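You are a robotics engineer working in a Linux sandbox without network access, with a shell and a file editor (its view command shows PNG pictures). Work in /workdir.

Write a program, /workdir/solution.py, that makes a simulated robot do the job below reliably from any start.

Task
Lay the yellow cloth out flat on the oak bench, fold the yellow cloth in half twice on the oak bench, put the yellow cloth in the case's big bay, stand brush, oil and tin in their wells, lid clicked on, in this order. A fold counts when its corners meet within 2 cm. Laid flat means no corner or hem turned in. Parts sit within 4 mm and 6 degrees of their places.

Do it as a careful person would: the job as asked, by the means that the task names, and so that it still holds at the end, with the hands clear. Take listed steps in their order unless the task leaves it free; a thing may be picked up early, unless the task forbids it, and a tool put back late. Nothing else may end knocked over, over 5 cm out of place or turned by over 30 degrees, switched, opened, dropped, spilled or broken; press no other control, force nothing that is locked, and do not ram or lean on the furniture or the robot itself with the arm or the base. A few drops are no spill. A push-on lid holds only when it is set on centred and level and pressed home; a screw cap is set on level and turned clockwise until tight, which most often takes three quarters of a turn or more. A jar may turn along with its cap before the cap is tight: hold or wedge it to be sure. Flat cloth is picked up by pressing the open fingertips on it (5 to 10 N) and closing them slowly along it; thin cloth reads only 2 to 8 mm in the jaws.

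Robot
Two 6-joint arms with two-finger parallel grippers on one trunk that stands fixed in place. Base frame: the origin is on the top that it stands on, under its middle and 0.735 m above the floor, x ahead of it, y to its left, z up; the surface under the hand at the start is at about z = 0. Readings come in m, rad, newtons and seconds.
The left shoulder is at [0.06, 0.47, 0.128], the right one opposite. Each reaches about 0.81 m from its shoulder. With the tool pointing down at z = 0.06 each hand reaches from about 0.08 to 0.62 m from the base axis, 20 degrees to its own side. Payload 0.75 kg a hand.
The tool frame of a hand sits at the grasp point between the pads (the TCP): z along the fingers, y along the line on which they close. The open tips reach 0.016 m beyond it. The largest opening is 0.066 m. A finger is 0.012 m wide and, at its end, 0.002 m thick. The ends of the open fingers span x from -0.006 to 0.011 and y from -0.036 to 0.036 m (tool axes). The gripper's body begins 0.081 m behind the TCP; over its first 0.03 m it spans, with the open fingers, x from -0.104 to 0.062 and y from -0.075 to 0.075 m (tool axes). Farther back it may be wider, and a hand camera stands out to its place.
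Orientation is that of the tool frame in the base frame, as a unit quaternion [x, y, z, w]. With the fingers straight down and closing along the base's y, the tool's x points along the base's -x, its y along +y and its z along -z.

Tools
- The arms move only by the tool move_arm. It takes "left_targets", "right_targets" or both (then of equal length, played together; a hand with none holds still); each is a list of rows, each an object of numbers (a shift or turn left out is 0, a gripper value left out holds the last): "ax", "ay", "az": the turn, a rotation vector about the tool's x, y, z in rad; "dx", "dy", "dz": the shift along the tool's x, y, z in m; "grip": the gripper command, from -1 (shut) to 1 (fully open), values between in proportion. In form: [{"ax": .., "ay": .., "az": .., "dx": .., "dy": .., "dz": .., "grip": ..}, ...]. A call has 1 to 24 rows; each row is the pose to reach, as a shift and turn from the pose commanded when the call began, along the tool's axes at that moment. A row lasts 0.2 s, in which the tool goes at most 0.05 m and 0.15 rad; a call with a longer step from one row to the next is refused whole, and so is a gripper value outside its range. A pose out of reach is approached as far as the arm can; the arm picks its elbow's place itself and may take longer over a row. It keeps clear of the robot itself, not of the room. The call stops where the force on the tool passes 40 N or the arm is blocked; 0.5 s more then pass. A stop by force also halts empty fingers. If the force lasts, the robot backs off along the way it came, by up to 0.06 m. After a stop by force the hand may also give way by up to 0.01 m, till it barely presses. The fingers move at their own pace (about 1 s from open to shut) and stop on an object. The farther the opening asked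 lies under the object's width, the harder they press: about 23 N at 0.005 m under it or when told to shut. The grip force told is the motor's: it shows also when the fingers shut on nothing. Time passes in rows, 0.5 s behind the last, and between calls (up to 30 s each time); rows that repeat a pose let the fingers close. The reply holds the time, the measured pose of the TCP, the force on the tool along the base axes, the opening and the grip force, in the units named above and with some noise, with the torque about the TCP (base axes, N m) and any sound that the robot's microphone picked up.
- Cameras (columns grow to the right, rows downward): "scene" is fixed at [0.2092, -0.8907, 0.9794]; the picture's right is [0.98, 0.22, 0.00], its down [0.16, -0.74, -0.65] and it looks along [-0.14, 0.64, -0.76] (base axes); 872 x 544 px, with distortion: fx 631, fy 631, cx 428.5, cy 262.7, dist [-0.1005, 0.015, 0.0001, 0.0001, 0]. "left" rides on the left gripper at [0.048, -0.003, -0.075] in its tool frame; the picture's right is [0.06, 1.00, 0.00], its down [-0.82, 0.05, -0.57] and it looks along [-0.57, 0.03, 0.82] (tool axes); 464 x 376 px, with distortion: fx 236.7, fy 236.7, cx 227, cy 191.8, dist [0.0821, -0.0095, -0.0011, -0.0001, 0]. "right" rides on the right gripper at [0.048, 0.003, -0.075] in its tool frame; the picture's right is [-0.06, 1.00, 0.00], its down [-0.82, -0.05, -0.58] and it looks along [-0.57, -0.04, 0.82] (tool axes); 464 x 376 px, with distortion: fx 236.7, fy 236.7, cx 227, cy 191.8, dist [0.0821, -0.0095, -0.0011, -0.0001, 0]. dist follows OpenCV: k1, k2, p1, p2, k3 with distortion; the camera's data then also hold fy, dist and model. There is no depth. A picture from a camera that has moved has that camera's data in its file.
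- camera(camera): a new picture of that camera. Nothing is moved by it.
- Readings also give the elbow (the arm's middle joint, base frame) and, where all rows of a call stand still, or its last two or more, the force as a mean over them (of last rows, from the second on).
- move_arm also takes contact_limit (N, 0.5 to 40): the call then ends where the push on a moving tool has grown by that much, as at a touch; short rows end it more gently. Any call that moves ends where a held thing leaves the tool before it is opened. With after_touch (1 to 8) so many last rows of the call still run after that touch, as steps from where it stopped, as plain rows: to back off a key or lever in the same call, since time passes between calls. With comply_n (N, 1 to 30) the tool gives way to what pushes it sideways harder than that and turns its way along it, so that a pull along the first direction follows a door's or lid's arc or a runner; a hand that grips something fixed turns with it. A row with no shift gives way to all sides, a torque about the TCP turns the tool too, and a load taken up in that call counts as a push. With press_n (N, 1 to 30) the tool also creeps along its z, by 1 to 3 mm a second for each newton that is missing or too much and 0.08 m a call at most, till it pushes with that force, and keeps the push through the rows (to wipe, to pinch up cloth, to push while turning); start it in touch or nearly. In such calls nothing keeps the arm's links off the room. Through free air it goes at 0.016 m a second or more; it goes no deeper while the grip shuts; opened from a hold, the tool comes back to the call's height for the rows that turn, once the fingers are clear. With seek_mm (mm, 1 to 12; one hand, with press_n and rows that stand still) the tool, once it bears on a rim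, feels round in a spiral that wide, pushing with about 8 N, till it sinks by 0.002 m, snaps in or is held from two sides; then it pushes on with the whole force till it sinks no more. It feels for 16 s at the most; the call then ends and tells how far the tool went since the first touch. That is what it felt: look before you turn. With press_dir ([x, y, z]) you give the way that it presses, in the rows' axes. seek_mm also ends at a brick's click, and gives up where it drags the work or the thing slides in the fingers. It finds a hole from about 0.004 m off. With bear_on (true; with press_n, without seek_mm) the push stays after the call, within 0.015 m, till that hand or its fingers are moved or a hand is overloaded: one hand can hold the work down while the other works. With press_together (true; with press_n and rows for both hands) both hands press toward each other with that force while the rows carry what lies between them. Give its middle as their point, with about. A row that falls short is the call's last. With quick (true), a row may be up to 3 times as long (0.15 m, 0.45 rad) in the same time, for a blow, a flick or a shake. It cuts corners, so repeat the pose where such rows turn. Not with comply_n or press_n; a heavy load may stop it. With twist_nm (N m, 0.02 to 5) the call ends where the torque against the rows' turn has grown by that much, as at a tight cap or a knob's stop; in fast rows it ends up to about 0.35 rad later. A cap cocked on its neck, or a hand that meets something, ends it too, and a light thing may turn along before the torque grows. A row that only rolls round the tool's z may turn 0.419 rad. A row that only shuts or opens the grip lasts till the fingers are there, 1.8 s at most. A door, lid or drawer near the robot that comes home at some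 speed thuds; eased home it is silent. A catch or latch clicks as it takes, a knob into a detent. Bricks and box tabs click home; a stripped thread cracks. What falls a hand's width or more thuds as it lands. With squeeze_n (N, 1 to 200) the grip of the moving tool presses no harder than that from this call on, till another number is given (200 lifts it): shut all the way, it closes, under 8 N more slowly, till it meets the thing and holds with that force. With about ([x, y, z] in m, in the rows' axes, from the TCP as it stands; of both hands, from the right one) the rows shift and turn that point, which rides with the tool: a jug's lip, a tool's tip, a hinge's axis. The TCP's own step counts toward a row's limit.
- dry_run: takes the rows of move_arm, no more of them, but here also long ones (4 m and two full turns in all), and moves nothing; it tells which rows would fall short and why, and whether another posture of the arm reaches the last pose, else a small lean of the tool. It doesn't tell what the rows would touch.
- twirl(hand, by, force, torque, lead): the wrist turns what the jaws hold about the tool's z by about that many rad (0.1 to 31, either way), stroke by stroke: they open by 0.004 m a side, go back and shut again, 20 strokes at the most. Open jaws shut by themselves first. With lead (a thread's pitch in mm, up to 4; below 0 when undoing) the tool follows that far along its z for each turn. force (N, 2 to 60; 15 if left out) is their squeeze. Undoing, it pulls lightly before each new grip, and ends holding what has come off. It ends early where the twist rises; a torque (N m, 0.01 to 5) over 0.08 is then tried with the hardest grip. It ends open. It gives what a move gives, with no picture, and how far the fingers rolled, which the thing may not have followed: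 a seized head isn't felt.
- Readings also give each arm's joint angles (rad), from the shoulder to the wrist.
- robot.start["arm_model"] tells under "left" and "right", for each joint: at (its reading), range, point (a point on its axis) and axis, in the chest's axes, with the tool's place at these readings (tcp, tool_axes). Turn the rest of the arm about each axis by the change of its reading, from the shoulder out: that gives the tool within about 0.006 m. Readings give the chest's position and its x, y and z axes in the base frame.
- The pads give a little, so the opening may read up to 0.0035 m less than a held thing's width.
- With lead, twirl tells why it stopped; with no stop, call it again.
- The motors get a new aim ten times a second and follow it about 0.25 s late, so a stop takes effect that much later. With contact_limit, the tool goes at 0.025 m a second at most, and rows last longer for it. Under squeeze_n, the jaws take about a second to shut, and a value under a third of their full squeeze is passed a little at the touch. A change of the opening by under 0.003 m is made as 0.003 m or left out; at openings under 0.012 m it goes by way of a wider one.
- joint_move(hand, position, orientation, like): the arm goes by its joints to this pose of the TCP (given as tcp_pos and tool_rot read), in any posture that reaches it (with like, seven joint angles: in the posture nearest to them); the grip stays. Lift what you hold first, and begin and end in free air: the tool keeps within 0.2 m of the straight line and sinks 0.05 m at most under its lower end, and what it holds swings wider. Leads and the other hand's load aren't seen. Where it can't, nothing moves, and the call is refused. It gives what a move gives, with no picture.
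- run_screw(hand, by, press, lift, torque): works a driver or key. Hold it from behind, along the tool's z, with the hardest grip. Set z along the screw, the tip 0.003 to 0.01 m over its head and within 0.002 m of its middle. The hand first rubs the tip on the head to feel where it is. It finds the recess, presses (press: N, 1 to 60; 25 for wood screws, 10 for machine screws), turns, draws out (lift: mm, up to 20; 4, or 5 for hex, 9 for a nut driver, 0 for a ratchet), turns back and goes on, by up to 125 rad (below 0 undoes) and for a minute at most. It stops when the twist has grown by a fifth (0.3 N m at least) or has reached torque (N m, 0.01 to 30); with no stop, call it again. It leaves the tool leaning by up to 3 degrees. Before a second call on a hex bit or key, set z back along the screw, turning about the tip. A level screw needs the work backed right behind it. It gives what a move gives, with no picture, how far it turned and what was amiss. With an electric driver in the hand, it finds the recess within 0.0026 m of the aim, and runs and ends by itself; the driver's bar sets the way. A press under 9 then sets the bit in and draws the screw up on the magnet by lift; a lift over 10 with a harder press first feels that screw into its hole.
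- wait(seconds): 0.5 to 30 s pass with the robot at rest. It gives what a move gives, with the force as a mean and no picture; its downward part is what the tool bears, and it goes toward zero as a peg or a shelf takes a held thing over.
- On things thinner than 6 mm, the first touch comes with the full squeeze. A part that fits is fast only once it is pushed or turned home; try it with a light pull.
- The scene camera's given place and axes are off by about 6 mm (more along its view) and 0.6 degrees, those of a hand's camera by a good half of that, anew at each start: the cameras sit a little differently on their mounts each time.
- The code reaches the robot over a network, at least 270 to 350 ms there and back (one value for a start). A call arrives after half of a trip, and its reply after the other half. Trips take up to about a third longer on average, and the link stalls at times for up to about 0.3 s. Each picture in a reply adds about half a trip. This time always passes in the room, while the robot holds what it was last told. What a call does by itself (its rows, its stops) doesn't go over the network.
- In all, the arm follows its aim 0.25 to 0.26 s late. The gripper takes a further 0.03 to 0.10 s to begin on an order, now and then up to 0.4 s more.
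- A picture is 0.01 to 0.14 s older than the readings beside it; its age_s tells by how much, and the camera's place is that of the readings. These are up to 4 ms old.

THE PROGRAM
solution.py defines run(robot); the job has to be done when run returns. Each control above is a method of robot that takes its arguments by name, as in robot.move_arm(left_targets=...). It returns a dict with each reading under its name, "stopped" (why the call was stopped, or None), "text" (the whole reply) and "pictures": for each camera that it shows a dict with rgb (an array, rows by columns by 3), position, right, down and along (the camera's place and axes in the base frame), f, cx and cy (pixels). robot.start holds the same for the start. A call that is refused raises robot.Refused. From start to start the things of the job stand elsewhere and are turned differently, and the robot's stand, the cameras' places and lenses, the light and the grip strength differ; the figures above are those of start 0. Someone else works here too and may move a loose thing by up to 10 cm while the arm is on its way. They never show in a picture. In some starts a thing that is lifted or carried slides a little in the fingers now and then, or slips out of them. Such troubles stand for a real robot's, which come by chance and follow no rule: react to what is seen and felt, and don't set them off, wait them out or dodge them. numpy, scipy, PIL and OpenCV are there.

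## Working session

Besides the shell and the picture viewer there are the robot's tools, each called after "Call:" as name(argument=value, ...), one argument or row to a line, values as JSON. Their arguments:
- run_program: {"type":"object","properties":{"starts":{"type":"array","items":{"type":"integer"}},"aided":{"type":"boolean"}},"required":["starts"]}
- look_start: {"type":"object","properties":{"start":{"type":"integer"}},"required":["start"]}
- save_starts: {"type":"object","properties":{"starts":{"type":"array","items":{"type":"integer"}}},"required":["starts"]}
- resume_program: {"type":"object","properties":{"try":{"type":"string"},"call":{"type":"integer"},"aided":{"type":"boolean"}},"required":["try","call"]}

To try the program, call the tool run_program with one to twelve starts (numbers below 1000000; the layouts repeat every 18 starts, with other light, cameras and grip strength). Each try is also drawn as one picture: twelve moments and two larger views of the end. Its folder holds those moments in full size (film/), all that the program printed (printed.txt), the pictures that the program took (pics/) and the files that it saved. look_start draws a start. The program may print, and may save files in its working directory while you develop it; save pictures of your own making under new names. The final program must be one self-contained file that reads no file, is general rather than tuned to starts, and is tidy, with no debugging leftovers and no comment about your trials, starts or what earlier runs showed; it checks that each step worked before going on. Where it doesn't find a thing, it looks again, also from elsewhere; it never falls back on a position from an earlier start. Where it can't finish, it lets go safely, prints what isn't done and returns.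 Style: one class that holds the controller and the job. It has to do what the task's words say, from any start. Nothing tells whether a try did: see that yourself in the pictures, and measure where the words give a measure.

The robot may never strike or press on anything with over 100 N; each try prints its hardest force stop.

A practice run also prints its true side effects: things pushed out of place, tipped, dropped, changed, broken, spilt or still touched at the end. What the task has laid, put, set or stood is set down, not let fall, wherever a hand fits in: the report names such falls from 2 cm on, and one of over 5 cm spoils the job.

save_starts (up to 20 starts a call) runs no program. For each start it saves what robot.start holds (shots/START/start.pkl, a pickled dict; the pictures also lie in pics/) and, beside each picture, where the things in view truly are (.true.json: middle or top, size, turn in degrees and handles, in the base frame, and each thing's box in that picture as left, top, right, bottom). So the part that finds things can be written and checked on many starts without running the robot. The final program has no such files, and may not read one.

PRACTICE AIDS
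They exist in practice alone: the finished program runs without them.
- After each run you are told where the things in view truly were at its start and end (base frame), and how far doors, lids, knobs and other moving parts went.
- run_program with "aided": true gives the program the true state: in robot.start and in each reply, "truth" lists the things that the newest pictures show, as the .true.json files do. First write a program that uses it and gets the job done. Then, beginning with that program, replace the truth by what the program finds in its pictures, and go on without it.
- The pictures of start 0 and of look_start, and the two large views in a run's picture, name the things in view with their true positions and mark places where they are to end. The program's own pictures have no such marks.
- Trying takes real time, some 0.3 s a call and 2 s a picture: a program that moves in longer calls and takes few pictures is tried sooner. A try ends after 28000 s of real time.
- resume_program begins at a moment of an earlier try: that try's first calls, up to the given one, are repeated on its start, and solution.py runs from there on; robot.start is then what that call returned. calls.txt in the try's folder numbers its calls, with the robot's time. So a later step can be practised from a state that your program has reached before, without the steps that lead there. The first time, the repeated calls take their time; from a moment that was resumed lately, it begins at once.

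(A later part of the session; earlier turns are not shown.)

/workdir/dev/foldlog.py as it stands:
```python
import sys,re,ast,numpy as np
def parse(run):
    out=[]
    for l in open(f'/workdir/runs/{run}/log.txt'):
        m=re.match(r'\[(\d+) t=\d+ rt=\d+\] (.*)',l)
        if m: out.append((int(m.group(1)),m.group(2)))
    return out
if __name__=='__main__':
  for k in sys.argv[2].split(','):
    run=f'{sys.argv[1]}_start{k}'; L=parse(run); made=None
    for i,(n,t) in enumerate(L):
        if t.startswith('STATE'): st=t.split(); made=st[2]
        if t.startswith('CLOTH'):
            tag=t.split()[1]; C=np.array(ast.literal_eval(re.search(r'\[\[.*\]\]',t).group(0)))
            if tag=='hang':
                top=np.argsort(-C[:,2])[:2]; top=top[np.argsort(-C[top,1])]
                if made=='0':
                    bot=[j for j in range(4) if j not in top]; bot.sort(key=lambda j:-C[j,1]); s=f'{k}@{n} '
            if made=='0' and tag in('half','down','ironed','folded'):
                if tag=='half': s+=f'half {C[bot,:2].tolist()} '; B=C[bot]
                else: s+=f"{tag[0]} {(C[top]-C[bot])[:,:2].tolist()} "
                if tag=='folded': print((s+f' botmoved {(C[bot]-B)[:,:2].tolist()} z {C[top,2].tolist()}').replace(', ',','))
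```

Call:
run_program(
  starts=[100,101,102,103,104,105,106,107,108,109,110,111],
  aided=true,
)

```text
start 100: the program ran to its end; ended at 1149 s after 524 calls; force stops 0; side effects: none; picture: runs/079_start100/film.png
truly, at the start (base frame, m): yellow cloth middle [0.237, 0.038, 0.014], its own corners [[0.213, 0.06, 0.001], [0.175, -0.023, 0.001], [0.283, -0.038, 0.004], [0.299, 0.182, 0.001]], 31% lying open; oak bench top [0.225, 0.035, 0.0], turned -90.0 degrees; case's big bay top [0.287, -0.29, 0.005], turned -90.0 degrees; small wax tin middle [0.194, 0.485, 0.013], turned 169.0 degrees; small oil bottle middle [0.456, 0.225, 0.04], turned -51.0 degrees; round polish brush middle [0.377, 0.348, 0.032], turned -132.0 degrees; small wax tin lid middle [0.128, 0.203, 0.006], turned -17.0 degrees; small carton of corners middle [0.59, -0.481, 0.025], turned -86.0 degrees; small carton of zip pulls middle [0.59, -0.403, 0.029], turned -90.0 degrees; small carton of clasps middle [0.59, 0.409, 0.029], turned -93.0 degrees; small carton of strap ends middle [0.59, 0.487, 0.033], turned -91.0 degrees; small carton of sliders middle [0.59, -0.325, 0.033], turned -93.0 degrees; small carton of toggles middle [0.59, 0.331, 0.025], turned -85.0 degrees; small carton of key rings middle [0.59, 0.565, 0.025], turned -86.0 degrees; care case middle [0.24, -0.29, 0.016], turned -90.0 degrees
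truly, at the end (base frame, m): yellow cloth middle [0.274, -0.016, 0.004], its own corners [[0.205, 0.065, 0.007], [0.201, 0.058, 0.016], [0.196, 0.058, 0.001], [0.203, 0.058, 0.007]], 24% lying open; oak bench top [0.225, 0.035, 0.0], turned -90.0 degrees; case's big bay top [0.287, -0.29, 0.005], turned -90.0 degrees; small wax tin middle [0.194, 0.485, 0.013], turned 169.0 degrees; small oil bottle middle [0.456, 0.398, 0.04], turned -30.0 degrees; round polish brush middle [0.377, 0.348, 0.032], turned -132.0 degrees; small wax tin lid middle [0.282, 0.397, 0.006], turned 40.0 degrees; small carton of strap ends middle [0.59, 0.487, 0.033], turned -91.0 degrees; small carton of clasps middle [0.59, 0.409, 0.029], turned -93.0 degrees; small carton of key rings middle [0.59, 0.565, 0.025], turned -86.0 degrees; small carton of corners middle [0.59, -0.481, 0.025], turned -86.0 degrees; small carton of toggles middle [0.59, 0.331, 0.025], turned -85.0 degrees; small carton of zip pulls middle [0.59, -0.403, 0.029], turned -90.0 degrees; small carton of sliders middle [0.59, -0.325, 0.033], turned -93.0 degrees; care case middle [0.24, -0.29, 0.016], turned -90.0 degrees
The cloth does not lie as it should; starting over with it.
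The cloth does not lie as it should; starting over with it.
Stopped: time. Not packed: cloth, brush, oil, tin, lid.

start 101: the program ran to its end; ended at 1220 s after 654 calls; force stops 0; side effects: none; picture: runs/079_start101/film.png
truly, at the start (base frame, m): yellow cloth middle [0.262, 0.014, 0.014], its own corners [[0.227, 0.037, 0.001], [0.194, -0.055, 0.001], [0.356, -0.072, 0.001], [0.321, 0.162, 0.001]], 34% lying open; oak bench top [0.225, 0.035, 0.0], turned -90.0 degrees; case's big bay top [0.287, -0.29, 0.005], turned -90.0 degrees; small wax tin middle [0.248, 0.258, 0.013], turned -9.0 degrees; small oil bottle middle [0.001, 0.182, 0.04], turned 151.0 degrees; round polish brush middle [0.134, 0.104, 0.032], turned 6.0 degrees; small wax tin lid middle [0.45, 0.129, 0.006], turned -77.0 degrees; small carton of corners middle [0.59, -0.481, 0.025], turned -86.0 degrees; small carton of zip pulls middle [0.59, -0.403, 0.029], turned -90.0 degrees; small carton of sliders middle [0.59, -0.325, 0.033], turned -93.0 degrees; small carton of toggles middle [0.59, 0.331, 0.025], turned -85.0 degrees; care case middle [0.24, -0.29, 0.016], turned -90.0 degrees; small carton of clasps middle [0.59, 0.409, 0.029], turned -93.0 degrees; small carton of strap ends middle [0.59, 0.487, 0.033], turned -91.0 degrees
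truly, at the end (base frame, m): yellow cloth middle [0.286, -0.284, 0.008], its own corners [[0.213, -0.202, 0.01], [0.224, -0.202, 0.013], [0.214, -0.214, 0.017], [0.214, -0.205, 0.009]], 26% lying open; oak bench top [0.225, 0.035, 0.0], turned -90.0 degrees; case's big bay top [0.287, -0.289, 0.005], turned -90.0 degrees; small oil bottle middle [0.128, -0.294, 0.045], turned -167.0 degrees; round polish brush middle [0.128, -0.356, 0.037], turned 0.0 degrees; small wax tin lid middle [0.128, -0.222, 0.026], turned -134.0 degrees; small carton of strap ends middle [0.59, 0.487, 0.033], turned -91.0 degrees; small carton of clasps middle [0.59, 0.409, 0.029], turned -93.0 degrees; small carton of key rings middle [0.59, 0.565, 0.025], turned -86.0 degrees; small carton of corners middle [0.59, -0.481, 0.025], turned -86.0 degrees; small carton of toggles middle [0.59, 0.331, 0.025], turned -85.0 degrees; small carton of zip pulls middle [0.59, -0.403, 0.029], turned -90.0 degrees; small carton of sliders middle [0.59, -0.325, 0.033], turned -93.0 degrees; care case middle [0.24, -0.289, 0.016], turned -90.0 degrees

start 102: the program ran to its end; ended at 1109 s after 492 calls; force stops 0; side effects: none; picture: runs/079_start102/film.png
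truly, at the start (base frame, m): yellow cloth middle [0.286, 0.046, 0.013], its own corners [[0.247, 0.059, 0.001], [0.229, -0.032, 0.001], [0.37, -0.006, 0.001], [0.307, 0.205, 0.001]], 35% lying open; oak bench top [0.225, 0.035, 0.0], turned -90.0 degrees; case's big bay top [0.287, -0.29, 0.005], turned -90.0 degrees; small wax tin middle [0.012, 0.25, 0.013], turned 136.0 degrees; small oil bottle middle [0.212, 0.328, 0.04], turned 148.0 degrees; round polish brush middle [0.36, 0.214, 0.032], turned 44.0 degrees; small wax tin lid middle [0.218, 0.407, 0.006], turned -63.0 degrees; small carton of corners middle [0.59, -0.481, 0.025], turned -86.0 degrees; small carton of zip pulls middle [0.59, -0.403, 0.029], turned -90.0 degrees; small carton of sliders middle [0.59, -0.325, 0.033], turned -93.0 degrees; care case middle [0.24, -0.29, 0.016], turned -90.0 degrees
truly, at the end (base frame, m): yellow cloth middle [0.267, 0.002, 0.003], its own corners [[0.362, 0.128, 0.023], [0.345, 0.158, 0.001], [0.326, -0.154, 0.001], [0.308, -0.158, 0.011]], 51% lying open; oak bench top [0.225, 0.035, 0.0], turned -90.0 degrees; case's big bay top [0.287, -0.293, 0.005], turned -91.0 degrees; small wax tin middle [0.37, 0.503, 0.013], turned -118.0 degrees; small oil bottle middle [0.27, 0.501, 0.04], turned -162.0 degrees; round polish brush middle [0.348, 0.403, 0.032], turned 105.0 degrees; small wax tin lid middle [0.218, 0.407, 0.006], turned -63.0 degrees; small carton of clasps middle [0.59, 0.409, 0.029], turned -93.0 degrees; small carton of key rings middle [0.59, 0.565, 0.025], turned -86.0 degrees; small carton of corners middle [0.59, -0.481, 0.025], turned -86.0 degrees; small carton of toggles middle [0.59, 0.331, 0.025], turned -85.0 degrees; small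 carton of zip pulls middle [0.59, -0.403, 0.029], turned -90.0 degrees; small carton of sliders middle [0.59, -0.325, 0.033], turned -93.0 degrees; care case middle [0.24, -0.292, 0.016], turned -91.0 degrees
The cloth does not lie as it should; starting over with it.
The cloth does not lie as it should; starting over with it.
Stopped: time. Not packed: cloth, brush, oil, tin, lid.

start 103: the program ran to its end; ended at 1096 s after 509 calls; force stops 0; side effects: none; picture: runs/079_start103/film.png
truly, at the start (base frame, m): yellow cloth middle [0.238, 0.033, 0.016], its own corners [[0.206, 0.069, 0.001], [0.161, -0.026, 0.001], [0.299, -0.038, 0.001], [0.265, 0.174, 0.002]], 30% lying open; oak bench top [0.225, 0.035, 0.0], turned -90.0 degrees; case's big bay top [0.287, -0.29, 0.005], turned -90.0 degrees; small wax tin middle [-0.005, 0.255, 0.013], turned 74.0 degrees; small oil bottle middle [0.24, 0.317, 0.04], turned -78.0 degrees; round polish brush middle [0.412, 0.261, 0.032], turned -137.0 degrees; small wax tin lid middle [0.277, 0.457, 0.006], turned 69.0 degrees; small carton of corners middle [0.59, -0.481, 0.025], turned -86.0 degrees; small carton of zip pulls middle [0.59, -0.403, 0.029], turned -90.0 degrees; small carton of sliders middle [0.59, -0.325, 0.033], turned -93.0 degrees; small carton of clasps middle [0.59, 0.409, 0.029], turned -93.0 degrees; small carton of toggles middle [0.59, 0.331, 0.025], turned -85.0 degrees; small carton of strap ends middle [0.59, 0.487, 0.033], turned -91.0 degrees; care case middle [0.24, -0.29, 0.016], turned -90.0 degrees; small carton of key rings middle [0.59, 0.565, 0.025], turned -86.0 degrees
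truly, at the end (base frame, m): yellow cloth middle [0.3, -0.013, 0.011], its own corners [[0.284, 0.159, 0.001], [0.245, -0.023, 0.001], [0.247, -0.174, 0.042], [0.285, 0.023, 0.004]], 32% lying open; oak bench top [0.225, 0.035, 0.0], turned -90.0 degrees; case's big bay top [0.287, -0.29, 0.005], turned -90.0 degrees; small wax tin middle [0.381, 0.497, 0.013], turned -174.0 degrees; small oil bottle middle [0.357, 0.397, 0.04], turned -52.0 degrees; round polish brush middle [0.456, 0.396, 0.032], turned -117.0 degrees; small wax tin lid middle [0.277, 0.457, 0.006], turned 69.0 degrees; small carton of strap ends middle [0.59, 0.487, 0.033], turned -91.0 degrees; small carton of clasps middle [0.59, 0.409, 0.029], turned -93.0 degrees; small carton of key rings middle [0.59, 0.565, 0.025], turned -86.0 degrees; small carton of corners middle [0.59, -0.481, 0.025], turned -86.0 degrees; small carton of toggles middle [0.59, 0.331, 0.025], turned -85.0 degrees; small carton of zip pulls middle [0.59, -0.403, 0.029], turned -90.0 degrees; small carton of sliders middle [0.59, -0.325, 0.033], turned -93.0 degrees; care case middle [0.24, -0.29, 0.016], turned -90.0 degrees
The cloth does not lie as it should; starting over with it.
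Stopped: time. Not packed: cloth, brush, oil, tin, lid.

start 104: the program ran to its end; ended at 1137 s after 645 calls; force stops 1, the hardest at 40 N; side effects: none; picture: runs/079_start104/film.png
truly, at the start (base frame, m): yellow cloth middle [0.25, 0.006, 0.016], its own corners [[0.222, 0.043, 0.001], [0.184, -0.024, 0.001], [0.31, -0.057, 0.001], [0.319, 0.133, 0.002]], 30% lying open; case's big bay top [0.287, -0.29, 0.005], turned -90.0 degrees; small wax tin middle [0.15, 0.326, 0.013], turned -158.0 degrees; small oil bottle middle [0.229, 0.303, 0.04], turned -89.0 degrees; round polish brush middle [0.45, 0.31, 0.032], turned 25.0 degrees; small wax tin lid middle [0.22, 0.422, 0.006], turned -60.0 degrees; small carton of corners middle [0.59, -0.481, 0.025], turned -86.0 degrees; small carton of zip pulls middle [0.59, -0.403, 0.029], turned -90.0 degrees; small carton of clasps middle [0.59, 0.409, 0.029], turned -93.0 degrees; small carton of strap ends middle [0.59, 0.487, 0.033], turned -91.0 degrees; small carton of toggles middle [0.59, 0.331, 0.025], turned -85.0 degrees; small carton of sliders middle [0.59, -0.325, 0.033], turned -93.0 degrees; small carton of key rings middle [0.59, 0.565, 0.025], turned -86.0 degrees; care case middle [0.24, -0.29, 0.016], turned -90.0 degrees
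truly, at the end (base frame, m): yellow cloth middle [0.287, -0.286, 0.008], its own corners [[0.215, -0.208, 0.006], [0.219, -0.213, 0.016], [0.213, -0.208, 0.021], [0.218, -0.23, 0.022]], 25% lying open; oak bench top [0.225, 0.035, 0.0], turned -90.0 degrees; small oil bottle middle [0.129, -0.294, 0.045], turned -107.0 degrees; round polish brush middle [0.128, -0.358, 0.037], turned -38.0 degrees; small wax tin lid middle [0.127, -0.224, 0.026], turned -156.0 degrees; small carton of strap ends middle [0.59, 0.487, 0.033], turned -91.0 degrees; small carton of clasps middle [0.59, 0.409, 0.029], turned -93.0 degrees; small carton of corners middle [0.59, -0.481, 0.025], turned -86.0 degrees; small carton of key rings middle [0.59, 0.565, 0.025], turned -86.0 degrees; small carton of toggles middle [0.59, 0.331, 0.025], turned -85.0 degrees; small carton of zip pulls middle [0.59, -0.403, 0.029], turned -90.0 degrees; small carton of sliders middle [0.59, -0.325, 0.033], turned -93.0 degrees; care case middle [0.24, -0.291, 0.016], turned -90.0 degrees

start 105: the program ran to its end; ended at 1124 s after 507 calls; force stops 0; side effects: none; picture: runs/079_start105/film.png
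truly, at the start (base frame, m): yellow cloth middle [0.221, 0.058, 0.013], its own corners [[0.186, 0.065, 0.001], [0.171, -0.03, 0.001], [0.294, -0.008, 0.001], [0.244, 0.217, 0.001]], 34% lying open; oak bench top [0.225, 0.035, 0.0], turned -90.0 degrees; case's big bay top [0.287, -0.29, 0.005], turned -90.0 degrees; small wax tin middle [0.024, 0.211, 0.013], turned -126.0 degrees; small oil bottle middle [0.14, 0.307, 0.04], turned 14.0 degrees; round polish brush middle [0.306, 0.376, 0.032], turned -52.0 degrees; small wax tin lid middle [0.407, 0.239, 0.006], turned 48.0 degrees; small carton of corners middle [0.59, -0.481, 0.025], turned -86.0 degrees; small carton of zip pulls middle [0.59, -0.403, 0.029], turned -90.0 degrees; small carton of toggles middle [0.59, 0.331, 0.025], turned -85.0 degrees; small carton of sliders middle [0.59, -0.325, 0.033], turned -93.0 degrees; small carton of clasps middle [0.59, 0.409, 0.029], turned -93.0 degrees; care case middle [0.24, -0.29, 0.016], turned -90.0 degrees; small carton of strap ends middle [0.59, 0.487, 0.033], turned -91.0 degrees; small carton of key rings middle [0.59, 0.565, 0.025], turned -86.0 degrees
truly, at the end (base frame, m): yellow cloth middle [0.295, 0.038, 0.002], its own corners [[0.455, -0.109, 0.013], [0.148, -0.111, 0.012], [0.138, 0.187, 0.001], [0.442, 0.191, 0.008]], 97% lying open; oak bench top [0.225, 0.035, 0.0], turned -90.0 degrees; case's big bay top [0.287, -0.29, 0.005], turned -90.0 degrees; small wax tin middle [0.386, 0.494, 0.013], turned -22.0 degrees; small oil bottle middle [0.285, 0.494, 0.04], turned -159.0 degrees; round polish brush middle [0.306, 0.376, 0.032], turned -52.0 degrees; small wax tin lid middle [0.411, 0.394, 0.006], turned 69.0 degrees; small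 carton of strap ends middle [0.59, 0.487, 0.033], turned -91.0 degrees; small carton of clasps middle [0.59, 0.409, 0.029], turned -93.0 degrees; small carton of key rings middle [0.59, 0.565, 0.025], turned -86.0 degrees; small carton of corners middle [0.59, -0.481, 0.025], turned -86.0 degrees; small carton of toggles middle [0.59, 0.331, 0.025], turned -85.0 degrees; small carton of zip pulls middle [0.59, -0.403, 0.029], turned -90.0 degrees; small carton of sliders middle [0.59, -0.325, 0.033], turned -93.0 degrees; care case middle [0.24, -0.29, 0.016], turned -90.0 degrees
The cloth does not lie as it should; starting over with it.
Stopped: time. Not packed: cloth, brush, oil, tin, lid.

start 106: the program ran to its end; ended at 1424 s after 638 calls; force stops 0; side effects: none; picture: runs/079_start106/film.png
truly, at the start (base frame, m): yellow cloth middle [0.207, 0.034, 0.018], its own corners [[0.17, 0.054, 0.001], [0.142, -0.036, 0.001], [0.284, -0.022, 0.001], [0.258, 0.148, 0.001]], 29% lying open; oak bench top [0.225, 0.035, 0.0], turned -90.0 degrees; case's big bay top [0.287, -0.29, 0.005], turned -90.0 degrees; small wax tin middle [0.412, 0.4, 0.013], turned 70.0 degrees; small oil bottle middle [0.214, 0.296, 0.04], turned 73.0 degrees; round polish brush middle [0.236, 0.213, 0.032], turned -108.0 degrees; small wax tin lid middle [0.378, 0.292, 0.006], turned 43.0 degrees; small carton of corners middle [0.59, -0.481, 0.025], turned -86.0 degrees; small carton of zip pulls middle [0.59, -0.403, 0.029], turned -90.0 degrees; small carton of sliders middle [0.59, -0.325, 0.033], turned -93.0 degrees; care case middle [0.24, -0.29, 0.016], turned -90.0 degrees; small carton of toggles middle [0.59, 0.331, 0.025], turned -85.0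 degrees; small carton of clasps middle [0.59, 0.409, 0.029], turned -93.0 degrees
truly, at the end (base frame, m): yellow cloth middle [0.282, -0.287, 0.008], its own corners [[0.198, -0.212, 0.008], [0.217, -0.223, 0.019], [0.201, -0.217, 0.006], [0.221, -0.225, 0.007]], 26% lying open; oak bench top [0.225, 0.035, 0.0], turned -90.0 degrees; small wax tin middle [0.412, 0.4, 0.013], turned 70.0 degrees; small oil bottle middle [0.275, 0.399, 0.04], turned 103.0 degrees; round polish brush middle [0.129, -0.357, 0.037], turned -137.0 degrees; small wax tin lid middle [0.379, 0.499, 0.006], turned 78.0 degrees; small carton of strap ends middle [0.59, 0.487, 0.033], turned -91.0 degrees; small carton of clasps middle [0.59, 0.409, 0.029], turned -93.0 degrees; small carton of corners middle [0.59, -0.481, 0.025], turned -86.0 degrees; small carton of key rings middle [0.59, 0.565, 0.025], turned -86.0 degrees; small carton of toggles middle [0.59, 0.331, 0.025], turned -85.0 degrees; small carton of zip pulls middle [0.59, -0.403, 0.029], turned -90.0 degrees; small carton of sliders middle [0.59, -0.325, 0.033], turned -93.0 degrees; care case middle [0.24, -0.29, 0.016], turned -90.0 degrees
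Stopped: time. Not packed: oil, tin, lid.

start 107: the program ran to its end; ended at 1192 s after 547 calls; force stops 0; side effects: none; picture: runs/079_start107/film.png
truly, at the start (base frame, m): yellow cloth middle [0.214, 0.026, 0.017], its own corners [[0.172, 0.055, 0.001], [0.147, -0.029, 0.001], [0.288, 0.006, 0.001], [0.263, 0.172, 0.001]], 31% lying open; case's big bay top [0.287, -0.29, 0.005], turned -90.0 degrees; small wax tin middle [0.193, 0.395, 0.013], turned -166.0 degrees; small oil bottle middle [0.345, 0.344, 0.04], turned -14.0 degrees; round polish brush middle [0.406, 0.202, 0.032], turned 122.0 degrees; small wax tin lid middle [0.09, 0.212, 0.006], turned -169.0 degrees; small carton of corners middle [0.59, -0.481, 0.025], turned -86.0 degrees; small carton of zip pulls middle [0.59, -0.403, 0.029], turned -90.0 degrees; small carton of sliders middle [0.59, -0.325, 0.033], turned -93.0 degrees; care case middle [0.24, -0.29, 0.016], turned -90.0 degrees; small carton of toggles middle [0.59, 0.331, 0.025], turned -85.0 degrees; small carton of clasps middle [0.59, 0.409, 0.029], turned -93.0 degrees; small carton of strap ends middle [0.59, 0.487, 0.033], turned -91.0 degrees; small carton of key rings middle [0.59, 0.565, 0.025], turned -86.0 degrees
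truly, at the end (base frame, m): yellow cloth middle [0.279, -0.282, 0.008], its own corners [[0.197, -0.221, 0.014], [0.203, -0.207, 0.006], [0.201, -0.202, 0.006], [0.212, -0.202, 0.014]], 26% lying open; oak bench top [0.225, 0.035, 0.0], turned -90.0 degrees; case's big bay top [0.287, -0.29, 0.005], turned -90.0 degrees; small wax tin middle [0.193, 0.395, 0.013], turned -166.0 degrees; small oil bottle middle [0.342, 0.398, 0.04], turned -5.0 degrees; round polish brush middle [0.443, 0.399, 0.032], turned 149.0 degrees; small wax tin lid middle [0.27, 0.448, 0.006], turned -92.0 degrees; small carton of strap ends middle [0.59, 0.487, 0.033], turned -91.0 degrees; small carton of clasps middle [0.59, 0.409, 0.029], turned -93.0 degrees; small carton of key rings middle [0.59, 0.565, 0.025], turned -86.0 degrees; small carton of corners middle [0.59, -0.481, 0.025], turned -86.0 degrees; small carton of toggles middle [0.59, 0.331, 0.025], turned -85.0 degrees; small carton of zip pulls middle [0.59, -0.403, 0.029], turned -90.0 degrees; small carton of sliders middle [0.59, -0.325, 0.033], turned -93.0 degrees; care case middle [0.24, -0.29, 0.016], turned -90.0 degrees
The cloth does not lie as it should; starting over with it.
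The cloth does not lie as it should; starting over with it.
Stopped: time. Not packed: cloth, brush, oil, tin, lid.

start 108: the program ran to its end; ended at 1122 s after 516 calls; force stops 0; side effects: none; picture: runs/079_start108/film.png
truly, at the start (base frame, m): yellow cloth middle [0.263, 0.084, 0.017], its own corners [[0.242, 0.12, 0.005], [0.179, 0.042, 0.001], [0.315, 0.001, 0.001], [0.354, 0.211, 0.001]], 30% lying open; case's big bay top [0.287, -0.29, 0.005], turned -90.0 degrees; small wax tin middle [0.319, 0.235, 0.013], turned 169.0 degrees; small oil bottle middle [0.348, 0.383, 0.04], turned 137.0 degrees; round polish brush middle [0.129, 0.34, 0.032], turned -48.0 degrees; small wax tin lid middle [0.096, 0.184, 0.006], turned 71.0 degrees; small carton of corners middle [0.59, -0.481, 0.025], turned -86.0 degrees; small carton of zip pulls middle [0.59, -0.403, 0.029], turned -90.0 degrees; small carton of sliders middle [0.59, -0.325, 0.033], turned -93.0 degrees; care case middle [0.24, -0.29, 0.016], turned -90.0 degrees; small carton of toggles middle [0.59, 0.331, 0.025], turned -85.0 degrees; small carton of clasps middle [0.59, 0.409, 0.029], turned -93.0 degrees; small carton of strap ends middle [0.59, 0.487, 0.033], turned -91.0 degrees
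truly, at the end (base frame, m): yellow cloth middle [0.352, 0.044, 0.001], its own corners [[0.189, -0.095, 0.001], [0.49, -0.124, 0.007], [0.524, 0.186, 0.001], [0.214, 0.187, 0.007]], 95% lying open; oak bench top [0.225, 0.035, 0.0], turned -90.0 degrees; case's big bay top [0.287, -0.29, 0.005], turned -90.0 degrees; small wax tin middle [0.379, 0.501, 0.013], turned -120.0 degrees; small oil bottle middle [0.348, 0.383, 0.04], turned 137.0 degrees; round polish brush middle [0.279, 0.5, 0.032], turned 25.0 degrees; small wax tin lid middle [0.456, 0.401, 0.006], turned 142.0 degrees; small carton of strap ends middle [0.59, 0.487, 0.033], turned -91.0 degrees; small carton of clasps middle [0.59, 0.409, 0.029], turned -93.0 degrees; small carton of key rings middle [0.59, 0.565, 0.025], turned -86.0 degrees; small carton of corners middle [0.59, -0.481, 0.025], turned -86.0 degrees; small carton of toggles middle [0.59, 0.331, 0.025], turned -85.0 degrees; small carton of zip pulls middle [0.59, -0.403, 0.029], turned -90.0 degrees; small carton of sliders middle [0.59, -0.325, 0.033], turned -93.0 degrees; care case middle [0.24, -0.29, 0.016], turned -90.0 degrees
The cloth does not lie as it should; starting over with it.
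Stopped: time. Not packed: cloth, brush, oil, tin, lid.

start 109: the program ran to its end; ended at 1228 s after 546 calls; force stops 0; side effects: none; picture: runs/079_start109/film.png
truly, at the start (base frame, m): yellow cloth middle [0.249, 0.031, 0.011], its own corners [[0.173, 0.045, 0.001], [0.193, -0.045, 0.001], [0.315, -0.023, 0.004], [0.277, 0.191, 0.001]], 33% lying open; oak bench top [0.225, 0.035, 0.0], turned -90.0 degrees; case's big bay top [0.287, -0.29, 0.005], turned -90.0 degrees; small wax tin middle [0.006, 0.218, 0.013], turned -139.0 degrees; small oil bottle middle [0.153, 0.14, 0.04], turned -56.0 degrees; round polish brush middle [0.242, 0.228, 0.032], turned -42.0 degrees; small wax tin lid middle [0.231, 0.431, 0.006], turned 65.0 degrees; small carton of clasps middle [0.59, 0.409, 0.029], turned -93.0 degrees; small carton of strap ends middle [0.59, 0.487, 0.033], turned -91.0 degrees; small carton of corners middle [0.59, -0.481, 0.025], turned -86.0 degrees; small carton of toggles middle [0.59, 0.331, 0.025], turned -85.0 degrees; small carton of zip pulls middle [0.59, -0.403, 0.029], turned -90.0 degrees; small carton of sliders middle [0.59, -0.325, 0.033], turned -93.0 degrees; small carton of key rings middle [0.59, 0.565, 0.025], turned -86.0 degrees; care case middle [0.24, -0.29, 0.016], turned -90.0 degrees
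truly, at the end (base frame, m): yellow cloth middle [0.282, -0.013, 0.004], its own corners [[0.247, 0.088, 0.001], [0.216, 0.074, 0.003], [0.224, 0.078, 0.002], [0.234, 0.073, 0.006]], 26% lying open; oak bench top [0.225, 0.035, 0.0], turned -90.0 degrees; small wax tin middle [0.304, 0.501, 0.013], turned -47.0 degrees; small oil bottle middle [0.401, 0.5, 0.04], turned 23.0 degrees; round polish brush middle [0.33, 0.401, 0.032], turned -5.0 degrees; small wax tin lid middle [0.231, 0.431, 0.006], turned 65.0 degrees; small carton of strap ends middle [0.59, 0.487, 0.033], turned -91.0 degrees; small carton of clasps middle [0.59, 0.409, 0.029], turned -93.0 degrees; small carton of key rings middle [0.59, 0.565, 0.025], turned -86.0 degrees; small carton of corners middle [0.59, -0.481, 0.025], turned -86.0 degrees; small carton of toggles middle [0.59, 0.331, 0.025], turned -85.0 degrees; small carton of zip pulls middle [0.59, -0.403, 0.029], turned -90.0 degrees; small carton of sliders middle [0.59, -0.325, 0.033], turned -93.0 degrees; care case middle [0.24, -0.29, 0.016], turned -90.0 degrees
The cloth does not lie as it should; starting over with it.
The cloth does not lie as it should; starting over with it.
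Stopped: time. Not packed: cloth, brush, oil, tin, lid.

start 110: the program ran to its end; ended at 1167 s after 505 calls; force stops 0; side effects: none; picture: runs/079_start110/film.png
truly, at the start (base frame, m): yellow cloth middle [0.191, 0.071, 0.016], its own corners [[0.175, 0.096, 0.001], [0.123, 0.018, 0.001], [0.254, -0.007, 0.001], [0.268, 0.199, 0.002]], 30% lying open; oak bench top [0.225, 0.035, 0.0], turned -90.0 degrees; case's big bay top [0.287, -0.29, 0.005], turned -90.0 degrees; small wax tin middle [0.169, 0.306, 0.013], turned -39.0 degrees; small oil bottle middle [0.013, 0.286, 0.04], turned 151.0 degrees; round polish brush middle [0.383, 0.238, 0.032], turned 80.0 degrees; small wax tin lid middle [0.306, 0.433, 0.006], turned -13.0 degrees; small carton of clasps middle [0.59, 0.409, 0.029], turned -93.0 degrees; small carton of strap ends middle [0.59, 0.487, 0.033], turned -91.0 degrees; small carton of corners middle [0.59, -0.481, 0.025], turned -86.0 degrees; small carton of zip pulls middle [0.59, -0.403, 0.029], turned -90.0 degrees; small carton of toggles middle [0.59, 0.331, 0.025], turned -85.0 degrees; small carton of key rings middle [0.59, 0.565, 0.025], turned -86.0 degrees; small carton of sliders middle [0.59, -0.325, 0.033], turned -93.0 degrees; care case middle [0.24, -0.29, 0.016], turned -90.0 degrees
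truly, at the end (base frame, m): yellow cloth middle [0.295, 0.04, 0.001], its own corners [[0.445, 0.19, 0.002], [0.432, -0.101, 0.001], [0.144, -0.119, 0.001], [0.153, 0.178, 0.001]], 96% lying open; oak bench top [0.225, 0.035, 0.0], turned -90.0 degrees; small wax tin middle [0.405, 0.401, 0.013], turned -11.0 degrees; small oil bottle middle [0.382, 0.502, 0.04], turned 168.0 degrees; round polish brush middle [0.482, 0.502, 0.032], turned 120.0 degrees; small wax tin lid middle [0.306, 0.433, 0.006], turned -13.0 degrees; small carton of strap ends middle [0.59, 0.487, 0.033], turned -91.0 degrees; small carton of clasps middle [0.59, 0.409, 0.029], turned -93.0 degrees; small carton of key rings middle [0.59, 0.565, 0.025], turned -86.0 degrees; small carton of corners middle [0.59, -0.481, 0.025], turned -86.0 degrees; small carton of toggles middle [0.59, 0.331, 0.025], turned -85.0 degrees; small carton of zip pulls middle [0.59, -0.403, 0.029], turned -90.0 degrees; small carton of sliders middle [0.59, -0.325, 0.033], turned -93.0 degrees; care case middle [0.24, -0.29, 0.016], turned -90.0 degrees
The cloth does not lie as it should; starting over with it.
Stopped: time. Not packed: cloth, brush, oil, tin, lid.

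start 111: the program ran to its end; ended at 1103 s after 486 calls; force stops 0; side effects: none; picture: runs/079_start111/film.png
truly, at the start (base frame, m): yellow cloth middle [0.19, 0.047, 0.019], its own corners [[0.139, 0.078, 0.001], [0.138, -0.014, 0.001], [0.257, 0.028, 0.001], [0.238, 0.2, 0.001]], 28% lying open; oak bench top [0.225, 0.035, 0.0], turned -90.0 degrees; case's big bay top [0.287, -0.29, 0.005], turned -90.0 degrees; small wax tin middle [0.013, 0.24, 0.013], turned -141.0 degrees; small oil bottle middle [0.24, 0.362, 0.04], turned -108.0 degrees; round polish brush middle [0.26, 0.246, 0.032], turned 51.0 degrees; small wax tin lid middle [0.233, 0.436, 0.006], turned -157.0 degrees; small carton of corners middle [0.59, -0.481, 0.025], turned -86.0 degrees; small carton of zip pulls middle [0.59, -0.403, 0.029], turned -90.0 degrees; small carton of strap ends middle [0.59, 0.487, 0.033], turned -91.0 degrees; small carton of clasps middle [0.59, 0.409, 0.029], turned -93.0 degrees; small carton of sliders middle [0.59, -0.325, 0.033], turned -93.0 degrees; small carton of key rings middle [0.59, 0.565, 0.025], turned -86.0 degrees; small carton of toggles middle [0.59, 0.331, 0.025], turned -85.0 degrees; care case middle [0.24, -0.29, 0.016], turned -90.0 degrees
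truly, at the end (base frame, m): yellow cloth middle [0.294, 0.022, 0.002], its own corners [[0.144, 0.181, 0.005], [0.452, 0.151, 0.001], [0.44, -0.141, 0.008], [0.15, -0.111, 0.017]], 98% lying open; oak bench top [0.225, 0.035, 0.0], turned -90.0 degrees; case's big bay top [0.287, -0.29, 0.005], turned -90.0 degrees; small wax tin middle [0.305, 0.499, 0.013], turned -46.0 degrees; small oil bottle middle [0.24, 0.362, 0.04], turned -108.0 degrees; round polish brush middle [0.328, 0.397, 0.032], turned 84.0 degrees; small wax tin lid middle [0.233, 0.436, 0.006], turned -157.0 degrees; small carton of strap ends middle [0.59, 0.487, 0.033], turned -91.0 degrees; small carton of clasps middle [0.59, 0.409, 0.029], turned -93.0 degrees; small carton of key rings middle [0.59, 0.565, 0.025], turned -86.0 degrees; small carton of corners middle [0.59, -0.481, 0.025], turned -86.0 degrees; small carton of toggles middle [0.59, 0.331, 0.025], turned -85.0 degrees; small carton of zip pulls middle [0.59, -0.403, 0.029], turned -90.0 degrees; small carton of sliders middle [0.59, -0.325, 0.033], turned -93.0 degrees; care case middle [0.24, -0.29, 0.016], turned -90.0 degrees
Stopped: time. Not packed: cloth, brush, oil, tin, lid.
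```

```bash
cd /workdir/dev; python3 ev.py 079 2>&1 | cut -c1-220 | head -230
```

```text
100 |@101 31 |@148 97 S0 b[1,4,6,4] F:[5,4] |@188 50 S1 |@221 25 S2 slid:15 |@240 25 S2 str1/1 >15 |@255 25 S2 bay:23 |@274 26 S2 IN BAY False |@277 26 S2 |@293 28 miss miss |@333 42 |@375 98 S0 b[16,4,15,6] str1/2 |@406
101 |@149 34 |@182 77 |@212 55 |@252 97 S0 b[4,6,7,9] F:[17,3] |@289 50 S1 slid:[18,4] |@305 50 S1 |@336 26 S2 slid:16 |@355 26 S2 str1/1 >13 |@368 25 S2 bay:16 |@387 26 S2 IN BAY True
102 |@117 35 |@153 50 |@195 96 S0 b[6,0,0,5] F:[13,9] |@236 51 S1 |@267 27 S2 slid:27 |@286 28 S2 str1/1 >31 |@299 27 S2 |@302 27 S2 |@313 20 miss |@357 79 miss |@397 90 b[1,3,16,3] |@432 98 b[6,8,16,4] str1/1 |@451 98 S
103 |@119 30 |@157 45 miss miss miss |@193 46 |@222 43 |@251 62 |@288 56 |@320 94 b[8,8,28,4] str1/1 |@339 94 b[3,6,8,8] |@376 96 S0 b[2,4,5,8] F:[32,8] |@413 50 S1 |@443 26 S2 slid:26 |@462 26 S2 str1/1 >29 |@477 25 S2 
104 |@110 30 |@157 88 |@193 98 S0 b[12,6,5,9] str1/1 |@212 96 S0 b[3,2,4,10] F:[2,13] |@252 50 S1 |@281 26 S2 slid:23 |@300 26 S2 str1/1 >21 |@313 26 S2 bay:22 |@333 25 S2 IN BAY True
105 |@135 34 |@174 83 |@206 91 b[3,11,44,9] |@244 97 b[7,27,9,9] str1/1 |@265 96 S0 b[8,0,7,8] F:[3,12] |@302 50 S1 |@332 25 S2 slid:22 |@352 26 S2 str1/1 >17 |@365 26 S2 bay:40 |@384 28 S2 IN BAY False |@387 28 S2 |@406
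106 |@129 28 |@163 46 |@201 87 |@235 90 b[18,4,7,7] |@269 92 b[17,4,23,8] str1/2 |@302 93 b[5,2,23,7] str1/1 |@325 94 b[0,0,28,1] |@361 89 b[29,0,1,7] str1/1 |@384 87 |@418 99 b[1,3,2,18] str1/1 |@438 96 S0 b[3,3,2,4] F:
107 |@121 31 |@156 94 b[2,9,32,15] str1/2 |@189 96 S0 b[1,1,6,13] F:[14,3] |@229 51 S1 slid:[14,4] |@243 50 S1 |@273 26 S2 slid:12 |@292 27 S2 str1/1 >13 |@305 26 S2 bay:25 |@324 26 S2 IN BAY False |@327 26 S2 |@346 33 |
108 |@154 30 |@189 86 |@227 99 S0 b[8,1,12,4] str1/1 |@250 97 S0 b[2,6,3,8] F:[14,13] |@290 50 S1 |@320 26 S2 slid:25 |@338 27 S2 str1/1 >14 |@351 25 S2 bay:17 |@370 26 S2 IN BAY False |@373 26 S2 |@389 32 |@430 89 b[40,
109 |@128 33 |@159 91 b[22,31,13,3] |@195 99 S0 b[3,13,4,9] str1/1 |@217 97 S0 b[4,9,4,10] F:[18,11] |@258 50 S1 |@288 27 S2 slid:210 |@307 27 S2 str1/1 >219 |@322 27 S2 |@325 27 S2 |@336 28 |@374 83 |@410 96 b[21,15,18,
110 |@142 30 |@176 40 |@211 96 b[7,6,37,14] str1/2 |@247 94 b[7,3,35,1] str1/1 |@267 96 b[7,6,41,1] |@302 98 S0 b[6,8,1,5] F:[3,9] |@342 50 S1 |@372 25 S2 slid:16 |@390 26 S2 str1/1 >17 |@403 26 S2 |@406 26 S2 |@417 28 |
111 |@100 28 |@132 43 |@166 49 |@197 63 |@224 64 |@255 84 |@291 94 b[33,24,11,5] str1/2 |@319 96 b[30,7,11,6] str1/1 |@341 95 b[30,5,10,7] miss miss |@391 98 b[23,11,8,6] str1/2 |@423 95 b[24,3,8,7] |@457 72
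```

```bash
cd /workdir/dev; python3 t34.py 079 2>&1 | cut -c1-220; grep -n "def is_square" -A14 job.py; grep -n "def count_folds" -A24 job.py
```

```text
79_100 strip R[2,3] L[-4,3] | 21 b[1,6] t[-13,-13] c[2,-8] g24 | 22 b[1,6] t[-14,5] c[6,-2] g15 | 23 b[2,5] t[-9,12] c[4,2] g15
79_100 b4 b[2,8] t[-20,11] c[-5,4] g23
79_100 strip R[-4,-12] L[-3,3] | 21 b[-6,-11] t[-25,-18] c[-7,-16] g41 | 22 b[0,-7] t[-14,-9] c[1,-11] g25 | 23 b[0,-7] t[-7,4] c[4,-4] g16
79_101 strip R[3,-3] L[-11,14] | 21 b[5,-5] t[4,3] c[-8,-18] g27 | 22 b[3,-4] t[9,4] c[-3,-11] g19 | 23 b[4,-2] t[3,2] c[2,-11] g17
79_101 b4 b[3,1] t[-13,10] c[-5,-6] g17
79_102 strip R[7,-5] L[-5,-11] | 21 b[3,-3] t[-13,-3] c[7,-25] g31 | 22 b[2,-2] t[-10,8] c[-1,-22] g28 | 23 b[4,-2] t[-6,8] c[-1,-26] g32
79_103 strip R[7,5] L[-17,28] | 21 b[6,0] t[12,13] c[-4,-26] g36 | 22 b[4,1] t[14,15] c[10,-18] g26 | 23 b[4,1] t[11,25] c[8,-16] g29
79_103 b4 b[2,2] t[8,21] c[-8,-14] g28
79_104 strip R[-6,-11] L[-2,-1] | 21 b[-8,-8] t[-27,-18] c[-6,-13] g37 | 22 b[-6,-11] t[-17,-16] c[8,-4] g25 | 23 b[-7,-12] t[-11,-4] c[9,2] g21
79_104 b4 b[-5,-5] t[-22,-4] c[-8,2] g27
79_105 strip R[7,-10] L[1,-3] | 21 b[3,-9] t[-24,-5] c[-10,-12] g33 | 22 b[2,-7] t[-21,6] c[-4,-6] g22 | 23 b[3,-5] t[-13,11] c[-2,-3] g17
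79_105 b4 b[1,-3] t[-38,11] c[-16,-2] g40
79_106 strip R[-7,-22] L[-8,-11] | 21 b[-7,-21] t[-26,-24] c[1,-10] g38 | 22 b[-7,-21] t[-7,-7] c[12,3] g26 | 23 b[-9,-19] t[-1,1] c[18,12] g32
79_106 b4 b[-8,-20] t[-11,-19] c[4,4] g26
79_107 strip R[-3,-2] L[-9,11] | 21 b[-3,1] t[0,1] c[-9,-22] g28 | 22 b[-3,2] t[-2,1] c[0,-10] g18 | 23 b[-1,3] t[-1,10] c[1,-6] g13
79_107 b4 b[-3,4] t[-15,20] c[-7,-3] g25
79_107 strip R[7,-4] L[-13,15] | 21 b[6,-4] t[-5,-3] c[-10,-23] g37 | 22 b[7,-4] t[-5,3] c[1,-10] g22 | 23 b[6,-1] t[-1,11] c[2,-7] g14
79_107 b4 b[5,2] t[-19,15] c[-7,-2] g24
79_108 strip R[1,-13] L[-5,-13] | 21 b[-4,-10] t[-21,-20] c[-8,-19] g41 | 22 b[0,-12] t[-10,-13] c[4,-12] g30 | 23 b[-2,-14] t[-5,-1] c[6,-4] g23
79_108 b4 b[-2,-8] t[-7,-10] c[0,-8] g27
79_109 strip R[1,-11] L[-8,-16] | 21 b[-3,-10] t[-175,-109] c[-80,-67] g212 | 22 b[5,-3] t[-113,-177] c[-37,-97] g210 | 23 b[6,-2] t[-101,-194] c[-36,-99] g219
79_109 strip R[-7,3] L[-2,-10] | 21 b[-9,1] t[-22,-9] c[11,-25] g34 | 22 b[-5,7] t[-20,8] c[8,-22] g35 | 23 b[-4,8] t[-15,13] c[4,-20] g34
79_110 strip R[-4,-8] L[0,-3] | 21 b[-6,-5] t[-14,-9] c[-1,-14] g26 | 22 b[-4,2] t[-11,-2] c[4,-11] g17 | 23 b[-3,3] t[-6,4] c[4,-10] g17
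13 b [-0.2308 -3.2308] [4.4403 7.6274] t [-4.6923  7.3846] [6.7298 7.2805] c [ 4.6154 -7.1538] [4.8523 9.6125]
0 [7, 8, 10, 10, 11, 14, 18, 19, 22, 24, 26, 27, 34]
4 [7, 9, 10, 11, 11, 14, 17, 17, 24, 24, 27, 27, 36]
7 [9, 10, 11, 11, 13, 15, 17, 17, 25, 27, 27, 29, 38]
1035:    def is_square(self):
1036-        """Whether the twice folded cloth has the size, the straight sides and the sharp corners of layers that meet."""
1037-        box = self.cloth.box
1038-        return box is not None and np.abs(box.sides - 0.157).max() < 0.009 and box.blunt.max() < 0.01 and box.bulge < 0.0035
1039-
1040-    def has_time(self):
1041-        return self.reading["clock"] < PATIENCE
1042-
1043-    # ------------------------------------------------------------------ handling the cloth
1044-
1045-    def press_way(self, hand):
1046-        """The way to press, in the rows' axes, so that the soft arm pushes straight down."""
1047-        arm = self.arms[hand]
1048-        outward = unit(self.pose(hand)[0][:2] - SHOULDERS[hand])
1049-        return (arm.command[1].T @ unit(at(-0.3 * outward, -1.0))).tolist()
1022:    def count_folds(self, cloth, box):
1023-        """How often the cloth lies folded, going by its outline; None unless it is flat or neatly folded."""
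1024-        if box is None:
1025-            return None
1026-        short, long = sorted((box.sides[::2], box.sides[1::2]), key=sum)
1027-        if short.min() > 0.29 and cloth.area > 0.089 and box.bulge < 0.012:
1028-            return 0 if (box.blunt < np.where(box.points < 2.05, 0.028, 0.016)).all() else None
1029-        if long.min() > 0.29 and 0.135 < short.min() and short.max() < 0.175 and box.bulge < 0.014:
1030-            return 1
1031-        if box.sides.min() > 0.13 and box.sides.max() < 0.185 and box.bulge < 0.02:
1032-            return 2
1033-        return None
1034-
1035-    def is_square(self):
1036-        """Whether the twice folded cloth has the size, the straight sides and the sharp corners of layers that meet."""
1037-        box = self.cloth.box
1038-        return box is not None and np.abs(box.sides - 0.157).max() < 0.009 and box.blunt.max() < 0.01 and box.bulge < 0.0035
1039-
1040-    def has_time(self):
1041-        return self.reading["clock"] < PATIENCE
1042-
1043-    # ------------------------------------------------------------------ handling the cloth
1044-
1045-    def press_way(self, hand):
1046-        """The way to press, in the rows' axes, so that the soft arm pushes straight down."""
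```

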